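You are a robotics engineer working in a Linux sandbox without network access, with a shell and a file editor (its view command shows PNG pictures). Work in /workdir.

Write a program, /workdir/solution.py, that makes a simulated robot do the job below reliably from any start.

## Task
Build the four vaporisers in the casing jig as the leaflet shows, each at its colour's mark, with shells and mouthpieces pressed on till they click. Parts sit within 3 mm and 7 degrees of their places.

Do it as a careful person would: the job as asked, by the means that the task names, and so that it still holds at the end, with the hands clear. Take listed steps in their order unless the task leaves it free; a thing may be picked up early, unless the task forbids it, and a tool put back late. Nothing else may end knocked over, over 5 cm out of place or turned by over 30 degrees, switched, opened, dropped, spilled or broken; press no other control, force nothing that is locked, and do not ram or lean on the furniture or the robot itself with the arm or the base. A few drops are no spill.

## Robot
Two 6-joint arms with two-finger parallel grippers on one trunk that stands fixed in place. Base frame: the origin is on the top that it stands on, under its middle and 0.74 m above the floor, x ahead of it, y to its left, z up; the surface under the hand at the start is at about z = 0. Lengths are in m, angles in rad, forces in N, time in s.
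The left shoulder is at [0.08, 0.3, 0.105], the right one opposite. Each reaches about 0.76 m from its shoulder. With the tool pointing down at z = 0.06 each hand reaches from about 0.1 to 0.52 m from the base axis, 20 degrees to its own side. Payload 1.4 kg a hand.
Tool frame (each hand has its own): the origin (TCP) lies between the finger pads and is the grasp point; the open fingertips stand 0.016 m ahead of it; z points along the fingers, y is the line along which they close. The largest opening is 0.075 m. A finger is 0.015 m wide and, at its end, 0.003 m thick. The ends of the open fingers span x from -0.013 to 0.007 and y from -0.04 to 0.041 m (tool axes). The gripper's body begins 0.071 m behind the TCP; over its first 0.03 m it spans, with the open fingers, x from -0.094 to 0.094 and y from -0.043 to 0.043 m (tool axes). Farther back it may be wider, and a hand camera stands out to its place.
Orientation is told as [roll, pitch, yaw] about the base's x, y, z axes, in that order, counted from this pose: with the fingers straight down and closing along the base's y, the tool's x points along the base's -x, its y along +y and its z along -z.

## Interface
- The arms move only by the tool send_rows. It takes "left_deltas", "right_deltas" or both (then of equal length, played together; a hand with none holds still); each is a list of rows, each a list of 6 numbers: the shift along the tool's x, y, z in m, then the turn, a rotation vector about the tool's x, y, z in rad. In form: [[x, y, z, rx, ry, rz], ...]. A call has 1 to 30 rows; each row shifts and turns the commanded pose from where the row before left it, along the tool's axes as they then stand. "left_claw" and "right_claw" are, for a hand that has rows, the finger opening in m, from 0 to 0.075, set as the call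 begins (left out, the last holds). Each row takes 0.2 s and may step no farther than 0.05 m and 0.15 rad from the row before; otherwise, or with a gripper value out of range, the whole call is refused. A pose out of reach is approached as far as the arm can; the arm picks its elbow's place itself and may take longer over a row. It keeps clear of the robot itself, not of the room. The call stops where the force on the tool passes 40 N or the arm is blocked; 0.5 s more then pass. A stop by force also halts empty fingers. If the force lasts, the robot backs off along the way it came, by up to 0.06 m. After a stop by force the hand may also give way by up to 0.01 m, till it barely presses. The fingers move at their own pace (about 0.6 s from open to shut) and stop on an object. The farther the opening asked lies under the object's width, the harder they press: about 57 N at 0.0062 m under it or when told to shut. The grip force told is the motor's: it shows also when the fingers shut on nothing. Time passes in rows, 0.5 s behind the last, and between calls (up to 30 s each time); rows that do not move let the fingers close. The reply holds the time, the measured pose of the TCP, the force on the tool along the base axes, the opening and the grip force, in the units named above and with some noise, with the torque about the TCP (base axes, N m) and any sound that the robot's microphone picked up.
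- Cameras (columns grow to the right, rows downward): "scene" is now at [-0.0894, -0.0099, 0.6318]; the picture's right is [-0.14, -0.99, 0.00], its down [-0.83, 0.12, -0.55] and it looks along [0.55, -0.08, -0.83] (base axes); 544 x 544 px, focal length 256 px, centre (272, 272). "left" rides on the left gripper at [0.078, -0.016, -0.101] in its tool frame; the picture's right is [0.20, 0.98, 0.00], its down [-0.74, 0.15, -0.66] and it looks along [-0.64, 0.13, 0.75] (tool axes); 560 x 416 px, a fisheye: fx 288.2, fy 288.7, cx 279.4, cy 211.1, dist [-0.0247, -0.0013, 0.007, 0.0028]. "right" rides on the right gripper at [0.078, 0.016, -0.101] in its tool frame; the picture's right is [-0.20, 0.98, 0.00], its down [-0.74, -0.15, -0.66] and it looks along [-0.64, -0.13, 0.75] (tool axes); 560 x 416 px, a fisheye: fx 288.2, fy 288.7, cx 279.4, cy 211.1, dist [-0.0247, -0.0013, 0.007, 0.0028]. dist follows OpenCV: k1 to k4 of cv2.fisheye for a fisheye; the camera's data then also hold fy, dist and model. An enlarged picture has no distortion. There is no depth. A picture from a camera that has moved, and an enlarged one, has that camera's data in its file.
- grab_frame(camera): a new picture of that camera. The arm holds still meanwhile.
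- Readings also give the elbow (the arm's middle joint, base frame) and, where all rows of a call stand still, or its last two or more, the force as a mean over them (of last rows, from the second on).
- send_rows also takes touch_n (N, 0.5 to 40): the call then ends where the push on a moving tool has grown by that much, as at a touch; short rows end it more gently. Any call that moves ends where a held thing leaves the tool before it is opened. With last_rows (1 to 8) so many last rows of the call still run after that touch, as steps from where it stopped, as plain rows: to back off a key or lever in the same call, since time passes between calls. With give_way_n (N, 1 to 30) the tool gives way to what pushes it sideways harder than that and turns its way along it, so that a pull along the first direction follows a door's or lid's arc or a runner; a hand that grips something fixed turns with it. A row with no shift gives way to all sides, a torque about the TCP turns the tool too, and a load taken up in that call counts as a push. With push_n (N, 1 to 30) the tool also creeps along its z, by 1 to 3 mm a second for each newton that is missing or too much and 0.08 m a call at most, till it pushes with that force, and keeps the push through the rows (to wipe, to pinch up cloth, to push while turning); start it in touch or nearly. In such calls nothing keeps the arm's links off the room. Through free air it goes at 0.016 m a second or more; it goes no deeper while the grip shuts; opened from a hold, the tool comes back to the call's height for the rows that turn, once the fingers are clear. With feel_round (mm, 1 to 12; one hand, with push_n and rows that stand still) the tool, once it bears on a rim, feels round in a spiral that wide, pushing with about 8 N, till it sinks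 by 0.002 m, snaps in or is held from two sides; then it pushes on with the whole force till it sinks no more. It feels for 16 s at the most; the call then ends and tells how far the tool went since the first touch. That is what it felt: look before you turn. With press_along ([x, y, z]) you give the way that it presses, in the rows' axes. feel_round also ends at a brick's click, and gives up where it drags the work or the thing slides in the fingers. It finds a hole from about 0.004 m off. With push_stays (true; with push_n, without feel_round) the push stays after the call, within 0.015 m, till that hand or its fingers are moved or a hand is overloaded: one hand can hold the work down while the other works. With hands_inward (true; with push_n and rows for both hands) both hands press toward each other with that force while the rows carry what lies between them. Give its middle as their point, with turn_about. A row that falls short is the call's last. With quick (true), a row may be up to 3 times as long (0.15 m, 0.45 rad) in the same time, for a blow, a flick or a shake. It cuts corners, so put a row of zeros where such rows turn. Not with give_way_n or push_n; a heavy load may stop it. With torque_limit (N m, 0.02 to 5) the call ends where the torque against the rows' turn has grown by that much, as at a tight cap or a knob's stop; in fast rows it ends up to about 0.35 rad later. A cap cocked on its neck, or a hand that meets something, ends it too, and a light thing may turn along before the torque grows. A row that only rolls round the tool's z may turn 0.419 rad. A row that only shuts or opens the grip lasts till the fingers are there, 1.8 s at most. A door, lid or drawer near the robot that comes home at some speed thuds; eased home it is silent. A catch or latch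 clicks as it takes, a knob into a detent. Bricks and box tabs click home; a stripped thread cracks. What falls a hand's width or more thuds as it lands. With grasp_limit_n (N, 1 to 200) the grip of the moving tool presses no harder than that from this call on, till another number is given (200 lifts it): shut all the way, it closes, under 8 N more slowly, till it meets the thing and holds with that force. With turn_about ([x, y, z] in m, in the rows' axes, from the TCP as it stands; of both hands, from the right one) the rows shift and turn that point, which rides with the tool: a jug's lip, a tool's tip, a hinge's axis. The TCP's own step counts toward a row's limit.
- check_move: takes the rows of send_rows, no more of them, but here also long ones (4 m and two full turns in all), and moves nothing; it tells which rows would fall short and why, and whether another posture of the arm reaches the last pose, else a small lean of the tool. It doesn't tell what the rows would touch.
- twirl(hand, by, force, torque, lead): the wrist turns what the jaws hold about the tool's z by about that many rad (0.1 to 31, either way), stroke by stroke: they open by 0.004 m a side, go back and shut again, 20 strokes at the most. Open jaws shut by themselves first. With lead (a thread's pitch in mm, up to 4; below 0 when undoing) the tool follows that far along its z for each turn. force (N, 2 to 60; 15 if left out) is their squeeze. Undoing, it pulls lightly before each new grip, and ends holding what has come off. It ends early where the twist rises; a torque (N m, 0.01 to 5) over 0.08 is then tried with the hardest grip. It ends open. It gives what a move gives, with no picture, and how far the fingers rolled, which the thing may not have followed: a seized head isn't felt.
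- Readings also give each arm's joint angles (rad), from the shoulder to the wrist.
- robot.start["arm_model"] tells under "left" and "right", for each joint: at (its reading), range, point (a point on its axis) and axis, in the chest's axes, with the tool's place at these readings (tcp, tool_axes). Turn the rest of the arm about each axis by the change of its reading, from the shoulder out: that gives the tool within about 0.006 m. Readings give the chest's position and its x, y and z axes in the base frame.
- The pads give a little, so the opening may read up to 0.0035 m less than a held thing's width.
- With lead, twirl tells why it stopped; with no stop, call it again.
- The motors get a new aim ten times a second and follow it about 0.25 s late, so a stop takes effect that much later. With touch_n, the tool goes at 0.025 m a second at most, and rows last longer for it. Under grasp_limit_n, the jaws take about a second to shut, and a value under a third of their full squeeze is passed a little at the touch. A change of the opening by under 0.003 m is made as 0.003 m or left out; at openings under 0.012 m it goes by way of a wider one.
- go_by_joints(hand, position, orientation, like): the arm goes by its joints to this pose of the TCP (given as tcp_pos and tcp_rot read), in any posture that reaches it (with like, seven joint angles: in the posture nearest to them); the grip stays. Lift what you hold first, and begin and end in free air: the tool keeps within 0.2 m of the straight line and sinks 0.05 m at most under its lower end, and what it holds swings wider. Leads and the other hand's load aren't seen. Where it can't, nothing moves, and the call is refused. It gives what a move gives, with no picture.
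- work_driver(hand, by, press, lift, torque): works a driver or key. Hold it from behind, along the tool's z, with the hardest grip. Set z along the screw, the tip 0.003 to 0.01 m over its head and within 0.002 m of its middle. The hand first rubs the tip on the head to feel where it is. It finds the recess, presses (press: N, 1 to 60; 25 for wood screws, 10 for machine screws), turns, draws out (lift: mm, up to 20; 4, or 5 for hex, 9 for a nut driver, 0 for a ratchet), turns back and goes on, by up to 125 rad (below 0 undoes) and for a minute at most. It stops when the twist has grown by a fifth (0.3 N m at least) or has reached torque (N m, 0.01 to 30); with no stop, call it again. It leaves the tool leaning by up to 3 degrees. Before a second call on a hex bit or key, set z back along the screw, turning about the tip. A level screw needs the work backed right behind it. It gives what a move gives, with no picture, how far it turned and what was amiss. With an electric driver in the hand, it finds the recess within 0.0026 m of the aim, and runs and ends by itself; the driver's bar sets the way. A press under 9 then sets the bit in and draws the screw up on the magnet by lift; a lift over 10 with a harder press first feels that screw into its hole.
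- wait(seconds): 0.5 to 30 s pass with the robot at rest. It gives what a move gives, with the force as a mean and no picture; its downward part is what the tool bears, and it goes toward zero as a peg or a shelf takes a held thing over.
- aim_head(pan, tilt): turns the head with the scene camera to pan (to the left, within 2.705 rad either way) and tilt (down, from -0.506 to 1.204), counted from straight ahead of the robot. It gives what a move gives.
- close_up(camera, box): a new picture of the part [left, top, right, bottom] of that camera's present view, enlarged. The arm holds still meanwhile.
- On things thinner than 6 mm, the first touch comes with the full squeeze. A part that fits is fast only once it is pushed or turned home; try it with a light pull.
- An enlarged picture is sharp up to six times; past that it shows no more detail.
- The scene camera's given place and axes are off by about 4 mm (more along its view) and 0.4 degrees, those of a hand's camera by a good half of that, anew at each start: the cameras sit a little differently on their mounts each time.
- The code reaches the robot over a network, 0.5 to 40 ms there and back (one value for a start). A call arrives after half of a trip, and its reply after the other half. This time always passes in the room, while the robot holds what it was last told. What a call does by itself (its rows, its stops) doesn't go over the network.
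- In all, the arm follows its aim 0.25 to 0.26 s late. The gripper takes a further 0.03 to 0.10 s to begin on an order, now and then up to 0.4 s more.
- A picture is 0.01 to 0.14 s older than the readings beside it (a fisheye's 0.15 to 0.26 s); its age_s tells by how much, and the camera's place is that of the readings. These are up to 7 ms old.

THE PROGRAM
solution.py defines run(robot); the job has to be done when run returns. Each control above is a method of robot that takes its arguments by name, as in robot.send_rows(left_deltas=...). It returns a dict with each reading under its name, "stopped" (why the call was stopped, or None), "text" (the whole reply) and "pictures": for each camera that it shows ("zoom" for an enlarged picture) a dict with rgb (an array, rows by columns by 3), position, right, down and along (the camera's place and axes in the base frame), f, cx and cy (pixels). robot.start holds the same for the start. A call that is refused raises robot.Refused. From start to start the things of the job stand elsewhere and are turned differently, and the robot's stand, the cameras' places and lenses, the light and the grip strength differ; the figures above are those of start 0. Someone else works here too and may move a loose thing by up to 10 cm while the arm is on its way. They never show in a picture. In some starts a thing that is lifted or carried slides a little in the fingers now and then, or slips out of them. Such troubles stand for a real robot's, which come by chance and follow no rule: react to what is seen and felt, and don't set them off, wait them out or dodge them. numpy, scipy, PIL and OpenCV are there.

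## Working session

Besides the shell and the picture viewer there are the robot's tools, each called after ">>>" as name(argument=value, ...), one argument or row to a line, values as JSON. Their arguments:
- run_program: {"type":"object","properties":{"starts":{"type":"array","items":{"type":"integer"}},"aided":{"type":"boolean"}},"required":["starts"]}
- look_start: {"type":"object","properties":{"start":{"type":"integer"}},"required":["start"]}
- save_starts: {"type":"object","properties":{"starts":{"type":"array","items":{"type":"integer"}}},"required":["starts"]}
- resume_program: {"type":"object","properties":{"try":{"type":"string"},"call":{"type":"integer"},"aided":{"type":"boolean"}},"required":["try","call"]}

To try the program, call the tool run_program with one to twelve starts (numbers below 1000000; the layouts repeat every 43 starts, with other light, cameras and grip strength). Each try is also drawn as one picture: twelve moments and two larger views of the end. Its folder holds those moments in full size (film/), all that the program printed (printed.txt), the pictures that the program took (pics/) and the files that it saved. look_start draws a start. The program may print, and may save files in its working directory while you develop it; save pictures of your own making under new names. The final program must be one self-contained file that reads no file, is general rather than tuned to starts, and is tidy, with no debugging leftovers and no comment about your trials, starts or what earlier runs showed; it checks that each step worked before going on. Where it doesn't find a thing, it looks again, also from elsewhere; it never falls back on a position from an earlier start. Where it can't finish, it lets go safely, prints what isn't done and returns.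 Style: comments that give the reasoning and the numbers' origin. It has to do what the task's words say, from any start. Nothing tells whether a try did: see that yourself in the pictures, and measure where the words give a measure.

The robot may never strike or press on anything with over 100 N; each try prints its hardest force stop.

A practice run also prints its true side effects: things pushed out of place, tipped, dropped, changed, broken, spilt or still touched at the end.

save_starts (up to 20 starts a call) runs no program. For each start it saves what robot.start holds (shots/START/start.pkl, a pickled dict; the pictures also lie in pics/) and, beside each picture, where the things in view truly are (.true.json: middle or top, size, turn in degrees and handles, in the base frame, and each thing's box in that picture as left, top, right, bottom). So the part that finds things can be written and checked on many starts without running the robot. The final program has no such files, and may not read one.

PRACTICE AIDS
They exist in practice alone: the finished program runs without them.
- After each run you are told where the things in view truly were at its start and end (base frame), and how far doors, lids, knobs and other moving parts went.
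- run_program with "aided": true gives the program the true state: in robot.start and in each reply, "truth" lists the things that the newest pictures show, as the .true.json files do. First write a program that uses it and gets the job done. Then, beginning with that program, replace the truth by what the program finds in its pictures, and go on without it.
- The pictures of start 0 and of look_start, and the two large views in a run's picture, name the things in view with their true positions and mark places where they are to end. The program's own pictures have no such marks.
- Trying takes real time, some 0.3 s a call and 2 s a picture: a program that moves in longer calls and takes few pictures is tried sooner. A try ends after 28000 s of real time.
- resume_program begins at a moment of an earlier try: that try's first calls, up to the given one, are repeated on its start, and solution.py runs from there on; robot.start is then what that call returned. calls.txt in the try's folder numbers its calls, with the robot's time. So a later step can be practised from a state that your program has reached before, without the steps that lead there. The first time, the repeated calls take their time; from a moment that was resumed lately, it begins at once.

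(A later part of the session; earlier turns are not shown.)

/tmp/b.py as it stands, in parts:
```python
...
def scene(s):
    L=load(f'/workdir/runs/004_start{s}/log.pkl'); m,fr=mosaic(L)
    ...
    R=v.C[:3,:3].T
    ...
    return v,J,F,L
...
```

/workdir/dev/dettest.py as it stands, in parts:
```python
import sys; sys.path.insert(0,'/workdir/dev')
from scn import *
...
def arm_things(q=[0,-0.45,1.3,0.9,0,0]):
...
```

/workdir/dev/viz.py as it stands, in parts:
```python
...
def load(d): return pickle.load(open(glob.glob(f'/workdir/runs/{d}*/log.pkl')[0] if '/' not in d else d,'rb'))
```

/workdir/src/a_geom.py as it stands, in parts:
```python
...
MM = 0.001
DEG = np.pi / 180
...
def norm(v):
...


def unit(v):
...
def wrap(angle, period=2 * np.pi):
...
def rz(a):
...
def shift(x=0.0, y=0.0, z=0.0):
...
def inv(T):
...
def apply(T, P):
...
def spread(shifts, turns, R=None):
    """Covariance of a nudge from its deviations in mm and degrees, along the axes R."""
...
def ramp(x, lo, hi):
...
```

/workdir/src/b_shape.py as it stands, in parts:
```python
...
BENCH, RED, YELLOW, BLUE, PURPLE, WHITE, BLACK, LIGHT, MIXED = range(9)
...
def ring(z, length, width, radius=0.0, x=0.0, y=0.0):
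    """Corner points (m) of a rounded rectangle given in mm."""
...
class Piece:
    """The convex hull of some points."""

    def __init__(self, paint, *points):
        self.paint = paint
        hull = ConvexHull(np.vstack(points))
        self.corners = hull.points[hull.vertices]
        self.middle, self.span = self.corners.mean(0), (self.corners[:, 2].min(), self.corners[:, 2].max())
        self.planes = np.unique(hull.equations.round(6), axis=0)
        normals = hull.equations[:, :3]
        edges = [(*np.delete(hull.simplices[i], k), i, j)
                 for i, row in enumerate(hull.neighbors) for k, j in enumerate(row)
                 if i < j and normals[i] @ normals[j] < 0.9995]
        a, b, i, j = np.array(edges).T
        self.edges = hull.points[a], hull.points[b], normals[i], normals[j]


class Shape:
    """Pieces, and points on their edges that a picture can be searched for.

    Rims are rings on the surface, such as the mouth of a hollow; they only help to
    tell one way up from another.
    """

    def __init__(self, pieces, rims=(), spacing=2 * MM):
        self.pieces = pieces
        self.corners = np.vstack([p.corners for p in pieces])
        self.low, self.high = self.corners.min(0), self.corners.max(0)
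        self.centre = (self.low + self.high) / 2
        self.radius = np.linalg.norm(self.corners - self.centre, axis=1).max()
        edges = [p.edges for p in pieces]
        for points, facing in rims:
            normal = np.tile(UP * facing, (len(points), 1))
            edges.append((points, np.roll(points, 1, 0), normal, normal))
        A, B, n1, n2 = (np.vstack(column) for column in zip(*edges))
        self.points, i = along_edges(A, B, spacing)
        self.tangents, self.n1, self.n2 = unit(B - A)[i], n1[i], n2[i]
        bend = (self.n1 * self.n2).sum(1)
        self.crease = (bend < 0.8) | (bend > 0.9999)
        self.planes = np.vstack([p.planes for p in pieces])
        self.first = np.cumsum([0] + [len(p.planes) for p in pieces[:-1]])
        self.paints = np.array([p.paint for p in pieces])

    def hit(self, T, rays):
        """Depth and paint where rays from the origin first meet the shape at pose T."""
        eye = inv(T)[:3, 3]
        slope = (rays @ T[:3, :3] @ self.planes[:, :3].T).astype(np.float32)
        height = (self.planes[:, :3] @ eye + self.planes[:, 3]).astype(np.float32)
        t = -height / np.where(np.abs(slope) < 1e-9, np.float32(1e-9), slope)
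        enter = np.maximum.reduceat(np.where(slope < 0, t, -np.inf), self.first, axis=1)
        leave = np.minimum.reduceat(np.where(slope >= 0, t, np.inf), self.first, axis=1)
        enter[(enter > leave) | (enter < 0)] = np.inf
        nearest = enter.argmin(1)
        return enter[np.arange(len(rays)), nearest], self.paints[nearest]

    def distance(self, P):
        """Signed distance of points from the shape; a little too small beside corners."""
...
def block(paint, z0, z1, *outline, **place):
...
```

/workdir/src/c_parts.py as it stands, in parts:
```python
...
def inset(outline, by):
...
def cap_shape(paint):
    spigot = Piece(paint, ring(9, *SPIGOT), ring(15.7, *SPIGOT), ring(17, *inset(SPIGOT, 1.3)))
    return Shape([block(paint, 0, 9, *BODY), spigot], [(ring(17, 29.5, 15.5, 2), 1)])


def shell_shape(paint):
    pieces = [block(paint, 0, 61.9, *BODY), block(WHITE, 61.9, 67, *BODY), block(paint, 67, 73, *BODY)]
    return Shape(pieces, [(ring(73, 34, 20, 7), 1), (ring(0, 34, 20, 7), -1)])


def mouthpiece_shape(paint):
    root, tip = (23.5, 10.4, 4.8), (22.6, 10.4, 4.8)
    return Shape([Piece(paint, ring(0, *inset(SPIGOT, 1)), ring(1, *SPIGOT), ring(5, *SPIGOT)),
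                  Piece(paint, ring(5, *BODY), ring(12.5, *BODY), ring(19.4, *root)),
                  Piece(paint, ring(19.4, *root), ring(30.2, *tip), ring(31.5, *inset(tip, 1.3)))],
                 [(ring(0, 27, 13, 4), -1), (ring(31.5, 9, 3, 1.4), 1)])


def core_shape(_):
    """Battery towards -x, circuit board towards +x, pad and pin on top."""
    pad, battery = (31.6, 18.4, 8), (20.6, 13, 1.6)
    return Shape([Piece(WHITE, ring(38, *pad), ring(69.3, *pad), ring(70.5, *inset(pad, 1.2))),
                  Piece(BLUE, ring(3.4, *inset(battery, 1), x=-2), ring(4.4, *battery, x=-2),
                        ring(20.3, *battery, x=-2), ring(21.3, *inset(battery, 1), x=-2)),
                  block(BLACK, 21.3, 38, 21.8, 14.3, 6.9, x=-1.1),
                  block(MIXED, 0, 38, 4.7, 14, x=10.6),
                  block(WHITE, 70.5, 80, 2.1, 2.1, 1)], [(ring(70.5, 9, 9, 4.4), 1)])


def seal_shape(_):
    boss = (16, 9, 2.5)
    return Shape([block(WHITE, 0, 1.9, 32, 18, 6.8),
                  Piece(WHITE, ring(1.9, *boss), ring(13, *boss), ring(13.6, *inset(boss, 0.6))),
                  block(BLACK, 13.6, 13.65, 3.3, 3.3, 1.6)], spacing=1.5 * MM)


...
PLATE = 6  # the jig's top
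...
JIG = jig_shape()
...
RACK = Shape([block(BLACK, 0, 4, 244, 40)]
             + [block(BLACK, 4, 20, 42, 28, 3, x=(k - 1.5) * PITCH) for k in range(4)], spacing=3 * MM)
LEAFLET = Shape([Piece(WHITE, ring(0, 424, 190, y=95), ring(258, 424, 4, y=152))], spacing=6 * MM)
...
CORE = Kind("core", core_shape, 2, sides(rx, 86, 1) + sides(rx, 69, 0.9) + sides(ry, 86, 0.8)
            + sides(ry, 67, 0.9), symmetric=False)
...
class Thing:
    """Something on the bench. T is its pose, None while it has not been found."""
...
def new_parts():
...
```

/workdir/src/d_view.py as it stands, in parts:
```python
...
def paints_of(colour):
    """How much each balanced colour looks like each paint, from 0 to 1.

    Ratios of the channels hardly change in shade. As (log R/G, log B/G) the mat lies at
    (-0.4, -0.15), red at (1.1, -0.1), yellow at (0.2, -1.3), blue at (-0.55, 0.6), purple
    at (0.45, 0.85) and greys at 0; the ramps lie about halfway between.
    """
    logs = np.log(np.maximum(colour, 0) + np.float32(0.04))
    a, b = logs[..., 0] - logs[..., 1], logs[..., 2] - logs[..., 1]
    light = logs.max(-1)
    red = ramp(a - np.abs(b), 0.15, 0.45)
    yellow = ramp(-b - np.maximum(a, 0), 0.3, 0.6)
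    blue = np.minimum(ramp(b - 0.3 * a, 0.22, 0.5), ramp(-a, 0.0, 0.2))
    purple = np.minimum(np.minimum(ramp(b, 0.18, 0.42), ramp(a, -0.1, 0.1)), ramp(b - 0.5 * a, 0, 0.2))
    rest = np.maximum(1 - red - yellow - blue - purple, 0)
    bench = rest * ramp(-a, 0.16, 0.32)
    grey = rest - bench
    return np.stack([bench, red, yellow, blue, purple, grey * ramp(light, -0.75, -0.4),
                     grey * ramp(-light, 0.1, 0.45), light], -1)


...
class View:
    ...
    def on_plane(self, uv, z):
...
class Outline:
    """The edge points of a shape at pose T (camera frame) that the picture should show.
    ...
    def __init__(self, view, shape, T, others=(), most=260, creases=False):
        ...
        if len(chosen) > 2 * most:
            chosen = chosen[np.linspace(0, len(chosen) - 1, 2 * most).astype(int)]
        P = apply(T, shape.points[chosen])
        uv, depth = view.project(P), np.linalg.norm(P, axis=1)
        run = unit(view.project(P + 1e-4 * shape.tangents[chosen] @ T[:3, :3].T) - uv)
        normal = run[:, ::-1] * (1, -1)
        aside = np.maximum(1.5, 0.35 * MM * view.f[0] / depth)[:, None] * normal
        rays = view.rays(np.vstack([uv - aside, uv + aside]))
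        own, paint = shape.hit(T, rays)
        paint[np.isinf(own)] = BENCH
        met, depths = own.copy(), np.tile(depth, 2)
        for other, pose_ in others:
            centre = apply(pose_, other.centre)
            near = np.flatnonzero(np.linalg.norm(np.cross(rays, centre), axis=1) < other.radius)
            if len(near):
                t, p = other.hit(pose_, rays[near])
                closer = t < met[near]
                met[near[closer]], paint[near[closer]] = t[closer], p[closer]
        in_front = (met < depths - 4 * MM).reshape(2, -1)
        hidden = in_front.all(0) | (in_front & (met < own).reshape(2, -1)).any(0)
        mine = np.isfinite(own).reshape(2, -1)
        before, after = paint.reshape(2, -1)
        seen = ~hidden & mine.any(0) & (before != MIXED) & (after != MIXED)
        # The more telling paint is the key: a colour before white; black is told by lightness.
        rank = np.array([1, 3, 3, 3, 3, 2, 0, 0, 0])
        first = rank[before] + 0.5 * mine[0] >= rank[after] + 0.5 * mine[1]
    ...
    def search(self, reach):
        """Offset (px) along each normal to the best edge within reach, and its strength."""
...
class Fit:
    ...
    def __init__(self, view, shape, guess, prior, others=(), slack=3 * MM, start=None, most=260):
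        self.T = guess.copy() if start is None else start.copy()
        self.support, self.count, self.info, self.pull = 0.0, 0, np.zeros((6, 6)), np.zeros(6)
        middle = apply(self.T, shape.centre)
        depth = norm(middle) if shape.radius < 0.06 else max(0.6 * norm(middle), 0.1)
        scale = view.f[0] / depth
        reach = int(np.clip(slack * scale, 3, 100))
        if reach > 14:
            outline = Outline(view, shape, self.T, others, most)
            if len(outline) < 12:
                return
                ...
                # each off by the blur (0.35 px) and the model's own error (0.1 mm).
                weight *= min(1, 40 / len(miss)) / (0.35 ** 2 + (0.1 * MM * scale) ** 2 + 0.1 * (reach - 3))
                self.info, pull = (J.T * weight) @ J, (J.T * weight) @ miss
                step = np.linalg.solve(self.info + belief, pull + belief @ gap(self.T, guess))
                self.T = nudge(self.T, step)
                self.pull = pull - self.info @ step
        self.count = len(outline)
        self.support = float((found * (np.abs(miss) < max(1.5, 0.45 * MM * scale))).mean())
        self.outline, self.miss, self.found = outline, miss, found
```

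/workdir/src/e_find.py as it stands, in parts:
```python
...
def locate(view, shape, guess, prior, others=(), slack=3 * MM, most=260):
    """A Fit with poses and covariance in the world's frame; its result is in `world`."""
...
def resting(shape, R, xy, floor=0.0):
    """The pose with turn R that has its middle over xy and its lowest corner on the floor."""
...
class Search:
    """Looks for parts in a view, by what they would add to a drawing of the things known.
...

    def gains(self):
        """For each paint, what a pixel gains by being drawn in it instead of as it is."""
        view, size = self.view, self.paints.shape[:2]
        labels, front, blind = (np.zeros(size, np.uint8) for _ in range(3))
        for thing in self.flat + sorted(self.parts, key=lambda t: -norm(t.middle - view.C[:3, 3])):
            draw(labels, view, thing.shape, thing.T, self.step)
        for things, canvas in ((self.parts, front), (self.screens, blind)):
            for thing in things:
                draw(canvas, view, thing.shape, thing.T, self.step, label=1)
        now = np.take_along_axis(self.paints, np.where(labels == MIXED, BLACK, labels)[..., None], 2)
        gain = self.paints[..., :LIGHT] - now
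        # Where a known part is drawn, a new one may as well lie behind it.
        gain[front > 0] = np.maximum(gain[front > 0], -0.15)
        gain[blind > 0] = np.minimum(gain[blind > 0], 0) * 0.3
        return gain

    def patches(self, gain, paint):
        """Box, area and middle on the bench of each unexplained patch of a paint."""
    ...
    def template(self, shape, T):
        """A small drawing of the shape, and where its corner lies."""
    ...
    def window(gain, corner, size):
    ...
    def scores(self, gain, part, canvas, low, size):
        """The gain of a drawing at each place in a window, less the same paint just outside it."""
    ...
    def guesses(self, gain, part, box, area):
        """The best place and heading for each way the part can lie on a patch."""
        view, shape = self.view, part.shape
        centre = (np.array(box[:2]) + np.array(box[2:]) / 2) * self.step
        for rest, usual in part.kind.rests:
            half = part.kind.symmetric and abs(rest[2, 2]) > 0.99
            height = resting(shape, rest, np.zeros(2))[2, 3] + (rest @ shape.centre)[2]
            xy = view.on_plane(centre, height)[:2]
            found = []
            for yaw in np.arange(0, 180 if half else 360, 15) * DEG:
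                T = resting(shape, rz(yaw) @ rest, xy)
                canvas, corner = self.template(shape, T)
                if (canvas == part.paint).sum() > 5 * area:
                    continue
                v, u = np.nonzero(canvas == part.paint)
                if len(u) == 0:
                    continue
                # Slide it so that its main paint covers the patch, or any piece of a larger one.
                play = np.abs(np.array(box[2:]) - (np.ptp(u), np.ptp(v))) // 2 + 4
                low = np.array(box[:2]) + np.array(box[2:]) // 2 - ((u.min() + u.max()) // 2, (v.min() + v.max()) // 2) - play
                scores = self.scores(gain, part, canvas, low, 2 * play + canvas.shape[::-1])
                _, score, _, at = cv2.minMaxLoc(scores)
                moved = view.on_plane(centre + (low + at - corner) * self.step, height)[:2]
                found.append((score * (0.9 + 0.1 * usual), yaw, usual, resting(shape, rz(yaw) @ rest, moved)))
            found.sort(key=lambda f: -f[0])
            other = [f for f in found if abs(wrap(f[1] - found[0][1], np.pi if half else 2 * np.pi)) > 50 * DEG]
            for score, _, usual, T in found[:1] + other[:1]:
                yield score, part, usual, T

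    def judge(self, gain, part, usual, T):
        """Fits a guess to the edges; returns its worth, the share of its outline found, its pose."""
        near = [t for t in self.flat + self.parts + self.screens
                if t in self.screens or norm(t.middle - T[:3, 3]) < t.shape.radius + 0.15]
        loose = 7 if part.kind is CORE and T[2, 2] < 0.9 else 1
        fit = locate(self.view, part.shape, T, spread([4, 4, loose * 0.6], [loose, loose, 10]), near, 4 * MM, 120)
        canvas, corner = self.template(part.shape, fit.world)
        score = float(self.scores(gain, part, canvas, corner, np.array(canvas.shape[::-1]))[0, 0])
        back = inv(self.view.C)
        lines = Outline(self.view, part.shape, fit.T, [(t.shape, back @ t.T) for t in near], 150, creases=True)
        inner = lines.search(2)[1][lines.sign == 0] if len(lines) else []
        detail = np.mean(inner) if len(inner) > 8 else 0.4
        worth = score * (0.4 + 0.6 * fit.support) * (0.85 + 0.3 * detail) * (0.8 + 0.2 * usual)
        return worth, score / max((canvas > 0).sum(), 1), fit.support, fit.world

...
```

View /tmp/m.png

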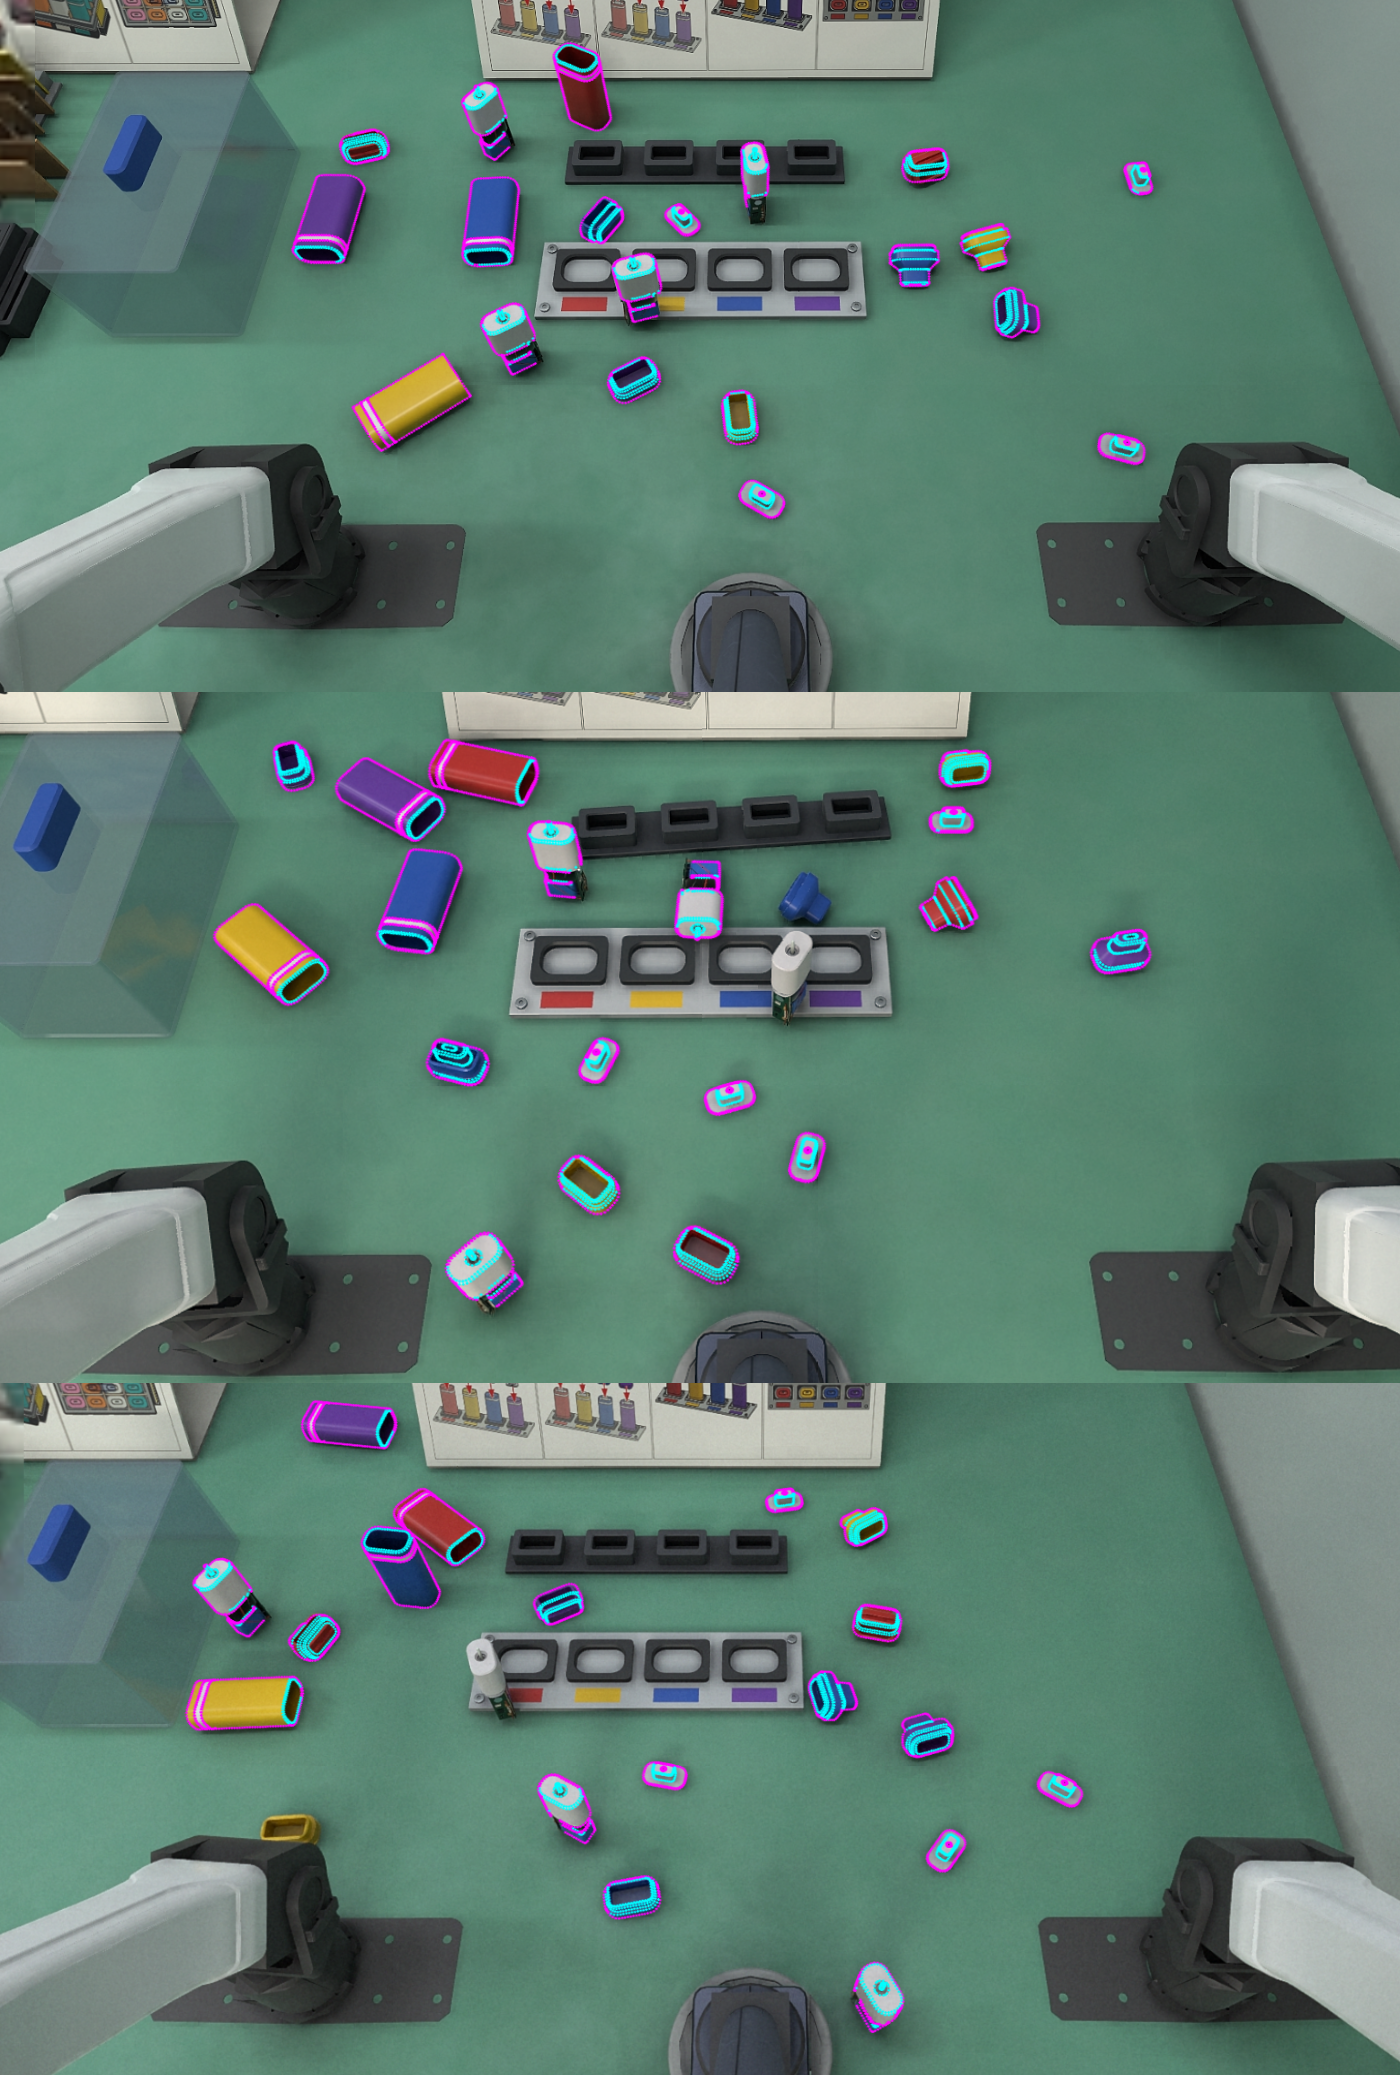

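```bash
cd /workdir && python3 - <<'E'
s=open('src/b_shape.py').read()
s=s.replace('''    """The convex hull of some points."""

    def __init__(self, paint, *points):
        self.paint = paint
''','''    """The convex hull of some points."""

    def __init__(self, paint, *points, dark=False):
        self.paint, self.dark = paint, dark
''')
a=s.index('class Shape:');b=s.index('        self.points, i = along_edges')
s=s[:a]+'''class Shape:
    """Pieces, and points on their edges that a picture can be searched for."""

    def __init__(self, pieces, spacing=2 * MM):
        self.pieces = pieces
        self.corners = np.vstack([p.corners for p in pieces])
        self.low, self.high = self.corners.min(0), self.corners.max(0)
        self.centre = (self.low + self.high) / 2
        self.radius = np.linalg.norm(self.corners - self.centre, axis=1).max()
        A, B, n1, n2 = (np.vstack(column) for column in zip(*(p.edges for p in pieces)))
'''+s[b:]
s=s.replace("        bend = (self.n1 * self.n2).sum(1)\n        self.crease = (bend < 0.8) | (bend > 0.9999)\n","        self.crease = (self.n1 * self.n2).sum(1) < 0.8\n")
s=s.replace('''        """Depth and paint where rays from the origin first meet the shape at pose T."""''','''        """Depth and piece where rays from the origin first meet the shape at pose T."""''')
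s=s.replace("return enter[np.arange(len(rays)), nearest], self.paints[nearest]","return enter[np.arange(len(rays)), nearest], nearest")
s+='''

def hollow(paint, z, *outline):
    """The mouth of a hollow in a face at height z, as a dark film on that face."""
    return Piece(paint, ring(z - 0.03, *outline), ring(z + 0.03, *outline), dark=True)
'''
open('src/b_shape.py','w').write(s)
s=open('src/c_parts.py').read()
s=s.replace("spigot], [(ring(17, 29.5, 15.5, 2), 1)])","spigot, hollow(paint, 17, 29, 15, 2)])")
s=s.replace("Shape(pieces, [(ring(73, 34, 20, 7), 1), (ring(0, 34, 20, 7), -1)])","Shape(pieces + [hollow(paint, z, 34, 20, 7) for z in (0, 73)])")
s=s.replace("""ring(31.5, *inset(tip, 1.3)))],
                 [(ring(0, 27, 13, 4), -1), (ring(31.5, 9, 3, 1.4), 1)])""","""ring(31.5, *inset(tip, 1.3))),
                  hollow(paint, 0, 27, 13, 4), hollow(paint, 31.5, 9, 3, 1.4)])""")
s=s.replace("block(WHITE, 70.5, 80, 2.1, 2.1, 1)], [(ring(70.5, 9, 9, 4.4), 1)])","block(WHITE, 70.5, 80, 2.1, 2.1, 1), hollow(WHITE, 70.5, 9, 9, 4.4)])")
s=s.replace("block(BLACK, 13.6, 13.65, 3.3, 3.3, 1.6)]","hollow(BLACK, 13.6, 3.3, 3.3, 1.6)]")
open('src/c_parts.py','w').write(s)
s=open('src/d_view.py').read()
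s=s.replace("""        own, paint = shape.hit(T, rays)
        paint[np.isinf(own)] = BENCH
""","""        own, piece = shape.hit(T, rays)
        paint = np.where(np.isinf(own), BENCH, shape.paints[piece])
""")
s=s.replace("""                t, p = other.hit(pose_, rays[near])""","""                t, piece = other.hit(pose_, rays[near])""").replace("= t[closer], p[closer]","= t[closer], other.paints[piece[closer]]")
s=s.replace("""    bench = rest * ramp(-a, 0.16, 0.32)
""","""    bench = rest * ramp(-a, 0.16, 0.32) * ramp(light, -1.3, -0.95)
""")
s=s.replace("""        self.outline, self.miss, self.found = outline, miss, found""","""        self.sharpness = float((found * np.exp(-(miss / max(0.8, 0.3 * MM * scale)) ** 2)).mean())
        self.outline, self.miss, self.found = outline, miss, found  # DEV""")
s=s.replace("self.support, self.count, self.info, self.pull = 0.0, 0,","self.support, self.sharpness, self.count = 0.0, 0.0, 0\n        self.info, self.pull =")
open('src/d_view.py','w').write(s)
s=open('src/e_find.py').read()
a=s.index("    def judge(self");
s=s[:a]+'''    def shading(self, shape, T, canvas, corner):
        """Correlation of the picture's lightness with the rule that tops are light and hollows dark."""
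        v, u = np.nonzero(canvas)
        uv = np.stack([u, v], 1) + corner
        uv = uv[((uv >= 0) & (uv < self.paints.shape[1::-1])).all(1)][::max(1, len(uv) // 400)]
        rays = self.view.rays((uv + 0.5) * self.step - 0.5)
        M = inv(self.view.C) @ T
        depth, piece = shape.hit(M, rays)
        use = np.isfinite(depth) & (shape.paints[piece] == shape.paints[0])
        if use.sum() < 20:
            return 0.0
        P = apply(inv(M), rays[use] * depth[use, None])
        normals = np.stack([shape.distance(P + 1e-5 * e) - shape.distance(P - 1e-5 * e) for e in np.eye(3)], 1)
        model = np.where([shape.pieces[i].dark for i in piece[use]], -0.6, unit(normals) @ T[2, :3])
        light = self.paints[uv[use, 1], uv[use, 0], LIGHT]
        model, light = model - model.mean(), light - light.mean()
        return float(model @ light / np.sqrt((model @ model + 0.02 * len(P)) * (light @ light + 0.005 * len(P))))

    def judge(self, gain, part, usual, T):
        """Fits a guess to the edges and tells how well it suits the picture."""
        near = [t for t in self.flat + self.parts + self.screens
                if t in self.screens or norm(t.middle - T[:3, 3]) < t.shape.radius + 0.15]
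        loose = 7 if part.kind is CORE and T[2, 2] < 0.9 else 0.7
        fit = locate(self.view, part.shape, T, spread([4, 4, loose * 0.6], [loose, loose, 10]), near, 4 * MM, 120)
        canvas, corner = self.template(part.shape, fit.world)
        size = np.array(canvas.shape[::-1])
        score = float(self.scores(gain, part, canvas, corner, size)[0, 0])
        labels = np.where(canvas == MIXED, BLACK, canvas)[..., None]
        match = np.take_along_axis(self.window(self.paints, corner, size), labels, 2)[canvas > 0].mean() if canvas.any() else 0
        back = inv(self.view.C)
        lines = Outline(self.view, part.shape, fit.T, [(t.shape, back @ t.T) for t in near], 150, creases=True)
        inner = lines.search(1)[1][lines.sign == 0] if len(lines) else []
        detail = np.mean(inner) if len(inner) > 8 else 0.4
        return dict(score=score, match=match, share=score / max((canvas > 0).sum(), 1), support=fit.support, sharp=fit.sharpness, detail=detail,
                    shade=self.shading(part.shape, fit.world, canvas, corner), usual=usual, T=fit.world, kind=part.kind, part=part)
'''
s=s.replace("""            xy = view.on_plane(centre, height)[:2]
""","""            floor = self.floor(view.on_plane(centre, height))
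            height += floor
            xy = view.on_plane(centre, height)[:2]
""").replace("resting(shape, rz(yaw) @ rest, xy)","resting(shape, rz(yaw) @ rest, xy, floor)").replace("usual, resting(shape, rz(yaw) @ rest, moved)))","usual, resting(shape, rz(yaw) @ rest, moved, floor)))")
s=s.replace("""    def gains(self):""","""    def floor(self, P):
        \"\"\"What a part at P most likely stands on: the jig's plate or the bench.\"\"\"
        x, y, _ = apply(inv(self.flat[0].T), P)
        return PLATE * MM * (JIG.low[0] < x < JIG.high[0] and JIG.low[1] < y < JIG.high[1])

    def gains(self):""")
open('src/e_find.py','w').write(s)
E
cat > dev/detfeat.py <<'E'
import sys; sys.path.insert(0,'/workdir/dev')
from dettest import *
out=[]
for s in [int(a) for a in sys.argv[2:]]:
    v,J,F,L=scene(s)
    flat=[Thing('jig',JIG,J),Thing('rack',RACK,locate(v,RACK,J@shift(0,0.114),spread([15,15,.5],[.1,.1,4]),slack=30*MM).world),Thing('leaflet',LEAFLET,J@shift(0,0.22))]
    def zone(P):
        x,y,_=apply(inv(J),P); return -0.37<x<0.52 and y<(0.225 if abs(x)<0.21 else 0.4) and P[0]>-0.05
    S=Search(v,flat,arm_things(),zone,0.75); parts=new_parts(); gain=S.gains(); truth={}
    for p in L:
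        for o in p['truth'] or []: truth[tuple(o['centre'])]=o
    for paint in (RED,YELLOW,BLUE,PURPLE,WHITE):
        kinds=list({p.kind:p for p in parts if p.paint==paint}.values())
        for box,area,pixel in S.patches(gain,paint):
            G=sorted((g for p in kinds for g in S.guesses(gain,p,box,area)),key=lambda g:-g[0])
            H=[S.judge(gain,*g[1:]) for g in G[:9] if g[0]>max(0.6*G[0][0],0.15*area)]
            for h in H:
                p=h.pop('part'); T=h['T']; c=apply(T,p.shape.centre); h['name']=p.name; h['kind']=p.kind.name; h['c']=c; h['ok']=0; h['near']=None
                for tc,o in truth.items():
                    if norm(c-tc)<0.025: h['near']=o['name']
                    if norm(c-tc)<0.011 and o['name'].endswith(p.name):
                        tilt=np.arccos(np.clip(T[2,2],-1,1))/DEG; dy=wrap(np.arctan2(T[1,0],T[0,0])/DEG-o['yaw'],180 if p.kind.symmetric else 360)
                        h['ok']=abs(tilt-o['tilt'])<10 and abs(dy)<15
            out.append(dict(s=s,paint=paint,box=box,area=area*(pixel/MM)**2,pixel=pixel,H=H))
pickle.dump(out,open(sys.argv[1],'wb'))
E
export OMP_NUM_THREADS=1 OPENBLAS_NUM_THREADS=1; time (python3 dev/detfeat.py /tmp/f1.pkl 0 1 2 3 5 6 & python3 dev/detfeat.py /tmp/f2.pkl 7 10 11 12 13 14; wait)
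cat > /tmp/a.py <<'E'
import pickle,numpy as np
from scipy.optimize import minimize
np.set_printoptions(precision=2,suppress=True,linewidth=200)
D=pickle.load(open('/tmp/f1.pkl','rb'))+pickle.load(open('/tmp/f2.pkl','rb'))
def X(h): return np.array([np.log(max(h['score'],1)),h['match'],h['support'],h['sharp'],h['detail'],h['shade'],h['usual']])
G=[d for d in D if any(h['ok'] for h in d['H'])]
def loss(w):
    l=0
    for d in G:
        z=np.array([X(h)@w for h in d['H']]); ok=np.array([h['ok'] for h in d['H']],bool); z-=z.max()
        l-=np.log(np.exp(z[ok]).sum()/np.exp(z).sum()+1e-12)
    return l+0.02*w@w
w=minimize(loss,np.ones(7)).x; print(len(G),w)
for d in G:
    z=np.array([X(h)@w for h in d['H']]); ok=np.array([h['ok'] for h in d['H']],bool)
    if (~ok).any() and z[ok].max()-z[~ok].max()<1.0:
        a=d['H'][np.flatnonzero(ok)[z[ok].argmax()]];b=d['H'][np.flatnonzero(~ok)[z[~ok].argmax()]]
        print(d['s'],a['name'],round(z[ok].max()-z[~ok].max(),1),X(a),b['name'],round(np.degrees(np.arccos(b['T'][2,2]))),X(b))
A=np.array([np.r_[X(h)[1:],h['share']] for d in G for h in d['H'] if h['ok']]); print('true min/5%/median',A.min(0),np.percentile(A,5,axis=0),np.median(A,0),sep='\n')
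print('patches without a true reading')
for d in D:
    if d['H'] and not any(h['ok'] for h in d['H']):
        h=max(d['H'],key=lambda h:X(h)@w)
        if (h['near'] and 'core' not in h['near']) or (h['support']>0.45 and (h['support']<0.85 or h['match']<0.8)): print(d['s'],h['name'],h['near'],h['c'],round(d['area']),X(h),round(h['share'],2))
E
python3 /tmp/a.py
```

```text
192 [6.74 6.6  8.45 3.62 7.44 7.71 6.78]
0 core 0.7 [6.49 0.85 0.94 0.73 0.71 0.71 1.  ] core 1 [6.47 0.75 0.96 0.78 0.69 0.7  1.  ]
6 core -0.2 [6.23 0.91 0.92 0.6  0.76 0.78 1.  ] core 0 [6.15 0.82 1.   0.7  0.79 0.79 1.  ]
11 core 0.3 [6.51 0.86 0.89 0.63 0.68 0.71 1.  ] core 0 [6.47 0.82 0.87 0.63 0.71 0.72 1.  ]
12 core -0.7 [6.29 0.76 1.   0.87 0.6  0.84 1.  ] core 1 [6.29 0.85 0.97 0.83 0.67 0.83 1.  ]
14 core 0.6 [6.67 0.86 0.9  0.69 0.79 0.8  1.  ] core 1 [6.65 0.82 0.86 0.65 0.84 0.8  1.  ]
true min/5%/median
[ 0.32  0.22  0.16  0.4  -0.02  0.5   0.25]
[0.7  0.62 0.42 0.5  0.44 0.9  0.54]
[0.86 0.91 0.63 0.93 0.71 1.   0.81]
patches without a true reading
0 red mouthpiece red shell [0.36 0.13 0.01] 348 [5.71 0.76 0.44 0.31 0.46 0.42 1.  ] 0.61
0 top seal None [0.37 0.22 0.01] 225 [4.26 0.38 0.55 0.36 0.7  0.2  0.5 ] 0.32
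0 top seal None [0.35 0.14 0.01] 209 [4.2  0.46 0.65 0.42 0.81 0.05 0.5 ] 0.39
0 top seal None [0.25 0.03 0.01] 672 [5.43 0.97 0.6  0.36 0.11 0.66 0.4 ] 0.78
0 top seal None [ 0.25 -0.03  0.01] 640 [5.42 0.97 0.59 0.37 0.1  0.67 0.4 ] 0.78
0 top seal None [ 0.25 -0.09  0.01] 644 [5.41 0.96 0.58 0.38 0.11 0.63 0.4 ] 0.76
0 top seal None [ 0.25 -0.15  0.01] 665 [5.41 0.96 0.59 0.29 0.12 0.73 0.4 ] 0.76
0 top seal purple end cap [ 0.09 -0.02  0.01] 252 [ 4.97  0.43  0.62  0.36  0.43 -0.08  1.  ] 0.39
1 red end cap red shell [ 0.48 -0.05  0.01] 206 [5.53 0.86 0.3  0.19 0.61 0.7  0.5 ] 0.71
1 blue mouthpiece None [ 0.41 -0.2   0.01] 1036 [5.81 0.84 0.82 0.53 0.79 0.78 1.  ] 0.7
1 blue shell None [0.32 0.17 0.04] 993 [6.82 0.85 0.83 0.55 0.98 0.64 1.  ] 0.73
1 blue shell None [0.32 0.17 0.04] 1338 [6.82 0.85 0.83 0.55 0.97 0.65 1.  ] 0.73
1 purple shell None [0.47 0.23 0.01] 1992 [6.83 0.85 0.82 0.68 1.   0.93 1.  ] 0.8
1 purple shell None [0.47 0.23 0.01] 766 [6.83 0.85 0.82 0.68 1.   0.93 1.  ] 0.8
1 top seal yellow shell [0.38 0.25 0.01] 214 [4.15 0.29 0.38 0.34 0.45 0.49 0.4 ] 0.25
1 top seal None [0.3  0.08 0.01] 641 [5.37 0.95 0.62 0.36 0.11 0.7  0.4 ] 0.78
1 top seal None [0.3  0.02 0.01] 640 [5.35 0.94 0.62 0.37 0.1  0.66 0.4 ] 0.77
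1 top seal None [ 0.3  -0.04  0.01] 630 [5.29 0.92 0.64 0.4  0.12 0.56 0.4 ] 0.73
1 top seal None [ 0.3  -0.1   0.01] 610 [5.26 0.89 0.61 0.36 0.12 0.57 0.4 ] 0.68
1 top seal yellow end cap [0.17 0.19 0.01] 151 [4.4  0.27 0.53 0.32 0.66 0.   1.  ] 0.25
2 core padded core [0.27 0.08 0.05] 1078 [5.96 0.83 0.47 0.29 0.64 0.51 1.  ] 0.46
2 top seal None [0.3  0.14 0.01] 766 [5.34 0.93 0.57 0.35 0.12 0.47 0.4 ] 0.74
2 top seal None [0.3  0.01 0.01] 633 [5.36 0.95 0.65 0.35 0.1  0.7  0.4 ] 0.78
2 top seal None [ 0.3  -0.05  0.01] 617 [5.31 0.93 0.68 0.39 0.1  0.7  0.4 ] 0.73
2 core yellow shell [0.18 0.25 0.01] 282 [4.79 0.13 0.34 0.29 0.8  0.85 1.  ] 0.09
2 top seal yellow end cap [0.18 0.01 0.01] 189 [ 4.54  0.33  0.54  0.29  0.58 -0.03  1.  ] 0.31
2 core None [0.03 0.36 0.03] 901 [5.79 0.72 0.75 0.55 0.13 0.51 0.9 ] 0.28
3 yellow mouthpiece yellow shell [0.36 0.07 0.01] 228 [5.8  0.83 0.46 0.3  0.41 0.29 1.  ] 0.7
3 blue end cap blue shell [ 0.24 -0.04  0.01] 188 [5.72 0.77 0.27 0.15 0.51 0.6  0.5 ] 0.63
3 top seal None [ 0.53 -0.16  0.01] 136 [3.14 1.   0.81 0.68 0.16 0.08 0.5 ] 0.11
3 top seal None [ 0.44 -0.01  0.01] 205 [3.96 0.32 0.54 0.27 0.69 0.09 1.  ] 0.26
3 core yellow shell [0.35 0.09 0.01] 222 [4.26 0.1  0.33 0.24 0.96 0.83 1.  ] 0.08
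3 top seal None [ 0.3  -0.11  0.01] 636 [5.33 0.94 0.63 0.34 0.16 0.61 0.4 ] 0.76
3 top seal None [ 0.3  -0.17  0.01] 655 [5.33 0.93 0.64 0.34 0.16 0.66 0.4 ] 0.75
3 top seal None [ 0.3  -0.29  0.01] 711 [5.38 0.93 0.59 0.3  0.21 0.54 0.4 ] 0.77
3 top seal None [ 0.26 -0.24  0.01] 213 [5.05 0.98 0.52 0.38 0.24 0.37 0.5 ] 0.53
3 core blue shell [ 0.22 -0.02  0.02] 203 [5.02 0.17 0.28 0.19 0.97 0.13 0.9 ] 0.14
3 core None [0.06 0.07 0.04] 287 [4.91 0.32 0.48 0.35 0.52 0.04 1.  ] 0.2
5 yellow mouthpiece yellow shell [0.31 0.01 0.01] 329 [5.8  0.8  0.41 0.3  0.63 0.34 1.  ] 0.66
5 purple shell None [ 0.48 -0.    0.01] 1899 [6.67 0.71 0.92 0.79 0.4  0.49 1.  ] 0.67
5 core yellow shell [0.32 0.03 0.01] 228 [4.06 0.09 0.32 0.24 0.88 0.63 1.  ] 0.06
5 top seal None [ 0.3  -0.18  0.01] 639 [5.37 0.94 0.59 0.31 0.13 0.64 0.4 ] 0.77
5 top seal None [ 0.3  -0.24  0.01] 678 [5.32 0.91 0.6  0.31 0.15 0.62 0.4 ] 0.72
5 top seal None [ 0.3  -0.3   0.01] 706 [5.34 0.91 0.61 0.31 0.17 0.64 0.4 ] 0.72
5 top seal blue end cap [ 0.12 -0.09  0.01] 171 [ 4.13  0.24  0.35  0.24  0.58 -0.04  1.  ] 0.17
5 core None [0.07 0.08 0.04] 213 [4.45 0.23 0.54 0.36 0.55 0.04 1.  ] 0.12
6 red end cap red shell [0.41 0.18 0.01] 210 [ 5.71  0.89  0.59  0.37  0.5  -0.1   1.  ] 0.79
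6 yellow end cap yellow shell [0.31 0.25 0.01] 199 [5.64 0.83 0.58 0.36 0.52 0.67 0.4 ] 0.68
6 top seal None [0.44 0.27 0.01] 229 [ 3.99  0.43  0.49  0.32  0.77 -0.1   0.5 ] 0.35
6 top seal None [0.25 0.01 0.01] 660 [5.54 0.98 0.45 0.31 0.11 0.04 0.4 ] 0.86
6 top seal None [ 0.25 -0.05  0.01] 668 [5.44 0.95 0.56 0.37 0.07 0.52 0.4 ] 0.78
6 top seal None [0.24 0.13 0.01] 657 [5.43 0.96 0.59 0.33 0.07 0.68 0.4 ] 0.75
6 top seal None [0.24 0.07 0.01] 647 [5.4  0.96 0.59 0.37 0.09 0.57 0.4 ] 0.75
6 top seal yellow end cap [0.1  0.15 0.01] 222 [ 4.91  0.39  0.48  0.23  0.76 -0.37  1.  ] 0.36
7 yellow end cap None [0.37 0.4  0.01] 256 [5.63 0.72 0.75 0.57 0.83 0.39 0.4 ] 0.62
7 blue mouthpiece None [ 0.35 -0.13  0.01] 924 [5.69 0.75 0.78 0.48 0.78 0.78 1.  ] 0.6
7 top seal None [0.29 0.18 0.01] 651 [5.33 0.93 0.58 0.33 0.12 0.64 0.4 ] 0.72
7 top seal None [0.29 0.12 0.01] 616 [5.34 0.95 0.63 0.35 0.12 0.77 0.4 ] 0.75
7 top seal None [0.29 0.06 0.01] 601 [5.36 0.95 0.61 0.38 0.11 0.72 0.4 ] 0.75
7 top seal None [ 0.29 -0.    0.01] 599 [5.38 0.96 0.59 0.38 0.11 0.7  0.4 ] 0.78
7 core None [0.03 0.34 0.03] 1665 [6.35 0.81 0.57 0.48 0.4  0.05 0.9 ] 0.3
10 top seal None [0.29 0.01 0.01] 813 [5.25 0.9  0.62 0.36 0.17 0.52 0.4 ] 0.67
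10 top seal None [0.29 0.12 0.01] 616 [5.36 0.95 0.62 0.34 0.16 0.76 0.4 ] 0.76
10 top seal None [0.29 0.06 0.01] 594 [5.32 0.93 0.62 0.36 0.15 0.74 0.4 ] 0.73
10 top seal yellow shell [0.29 0.33 0.01] 242 [4.34 0.29 0.46 0.27 0.84 0.22 0.5 ] 0.26
10 top seal yellow end cap [0.14 0.1  0.01] 197 [4.81 0.39 0.51 0.37 0.52 0.08 1.  ] 0.36
10 top seal red end cap [0.1  0.03 0.01] 161 [4.48 0.3  0.75 0.46 0.58 0.15 0.5 ] 0.27
11 red shell red shell [0.38 0.17 0.02] 559 [6.75 0.86 0.3  0.19 0.76 0.64 0.5 ] 0.74
11 yellow mouthpiece yellow shell [0.19 0.17 0.01] 459 [5.99 0.8  0.21 0.13 0.54 0.24 1.  ] 0.66
11 purple mouthpiece None [ 0.33 -0.35  0.01] 1220 [6.02 0.83 0.8  0.54 0.67 0.71 1.  ] 0.75
11 top seal None [0.48 0.27 0.01] 204 [4.07 0.37 0.51 0.32 0.77 0.27 0.5 ] 0.32
11 top seal None [0.24 0.08 0.01] 648 [5.33 0.91 0.58 0.38 0.13 0.52 0.4 ] 0.69
11 top seal None [0.24 0.01 0.01] 642 [5.44 0.97 0.61 0.34 0.11 0.69 0.4 ] 0.78
11 top seal None [ 0.24 -0.05  0.01] 664 [5.44 0.95 0.6  0.37 0.12 0.58 0.4 ] 0.77
11 top seal None [ 0.24 -0.1   0.01] 670 [5.52 0.97 0.48 0.33 0.14 0.13 0.4 ] 0.83
11 top seal blue end cap [0.   0.22 0.01] 245 [ 4.48  0.25  0.35  0.23  0.52 -0.06  1.  ] 0.19
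12 yellow end cap yellow shell [0.28 0.33 0.01] 263 [5.81 0.77 0.26 0.2  0.56 0.62 0.5 ] 0.64
12 purple mouthpiece None [ 0.41 -0.23  0.01] 1066 [5.85 0.79 0.81 0.46 0.74 0.77 1.  ] 0.7
12 top seal None [0.29 0.18 0.01] 663 [5.36 0.96 0.6  0.35 0.1  0.61 0.4 ] 0.76
12 top seal None [0.29 0.12 0.01] 620 [5.37 0.96 0.6  0.36 0.1  0.65 0.4 ] 0.76
12 top seal None [0.29 0.05 0.01] 608 [5.38 0.96 0.59 0.37 0.1  0.66 0.4 ] 0.77
12 top seal None [ 0.29 -0.01  0.01] 623 [5.34 0.95 0.54 0.37 0.1  0.67 0.4 ] 0.75
12 core yellow shell [0.29 0.31 0.01] 295 [4.72 0.14 0.34 0.29 0.89 0.85 1.  ] 0.1
13 red end cap red shell [0.42 0.17 0.01] 210 [5.75 0.91 0.6  0.43 0.59 0.81 0.5 ] 0.82
13 yellow shell yellow shell [0.1  0.13 0.02] 519 [7.12 0.88 0.3  0.18 0.73 0.71 0.5 ] 0.76
13 top seal None [ 0.25 -0.02  0.01] 657 [5.47 0.96 0.54 0.35 0.11 0.6  0.4 ] 0.79
13 top seal None [ 0.25 -0.07  0.01] 651 [5.43 0.95 0.61 0.34 0.12 0.67 0.4 ] 0.75
13 top seal None [ 0.25 -0.13  0.01] 641 [5.38 0.94 0.58 0.32 0.12 0.74 0.4 ] 0.71
13 top seal None [ 0.25 -0.19  0.01] 694 [5.54 0.97 0.47 0.36 0.12 0.21 0.4 ] 0.84
13 top seal blue end cap [ 0.13 -0.    0.01] 202 [4.32 0.27 0.21 0.19 0.54 0.01 1.  ] 0.22
13 top seal yellow end cap [0.12 0.06 0.01] 260 [5.11 0.5  0.39 0.25 0.52 0.08 1.  ] 0.47
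13 core yellow shell [0.09 0.12 0.03] 270 [4.68 0.15 0.24 0.13 0.54 0.3  0.9 ] 0.12
14 yellow end cap yellow shell [0.25 0.41 0.01] 257 [5.83 0.91 0.16 0.07 0.61 0.45 0.4 ] 0.72
14 top seal None [0.57 0.42 0.01] 275 [3.98 0.33 0.5  0.29 0.76 0.17 0.5 ] 0.28
14 top seal None [0.45 0.31 0.01] 83 [3.34 0.32 0.46 0.31 0.61 0.24 0.5 ] 0.21
14 top seal None [0.31 0.22 0.01] 185 [4.26 0.94 0.62 0.48 0.3  0.44 1.  ] 0.29
14 top seal None [0.29 0.18 0.01] 920 [5.32 0.92 0.6  0.35 0.1  0.64 0.4 ] 0.72
14 top seal None [0.29 0.12 0.01] 649 [4.82 0.95 0.54 0.39 0.43 0.38 0.5 ] 0.63
14 top seal None [0.29 0.06 0.01] 634 [5.43 0.96 0.53 0.34 0.16 0.19 0.4 ] 0.82
14 top seal None [ 0.29 -0.    0.01] 628 [5.39 0.96 0.49 0.33 0.15 0.35 0.4 ] 0.8
14 core yellow shell [0.26 0.4  0.01] 323 [4.53 0.09 0.24 0.15 0.59 0.66 1.  ] 0.08
14 top seal blue end cap [0.11 0.09 0.01] 132 [3.86 0.25 0.34 0.28 0.76 0.19 0.5 ] 0.14
14 core None [0.03 0.36 0.02] 1469 [6.27 0.64 0.72 0.71 0.26 0.14 0.8 ] 0.47
real	1m57.613s
user	3m46.433s
sys	0m2.691s
```

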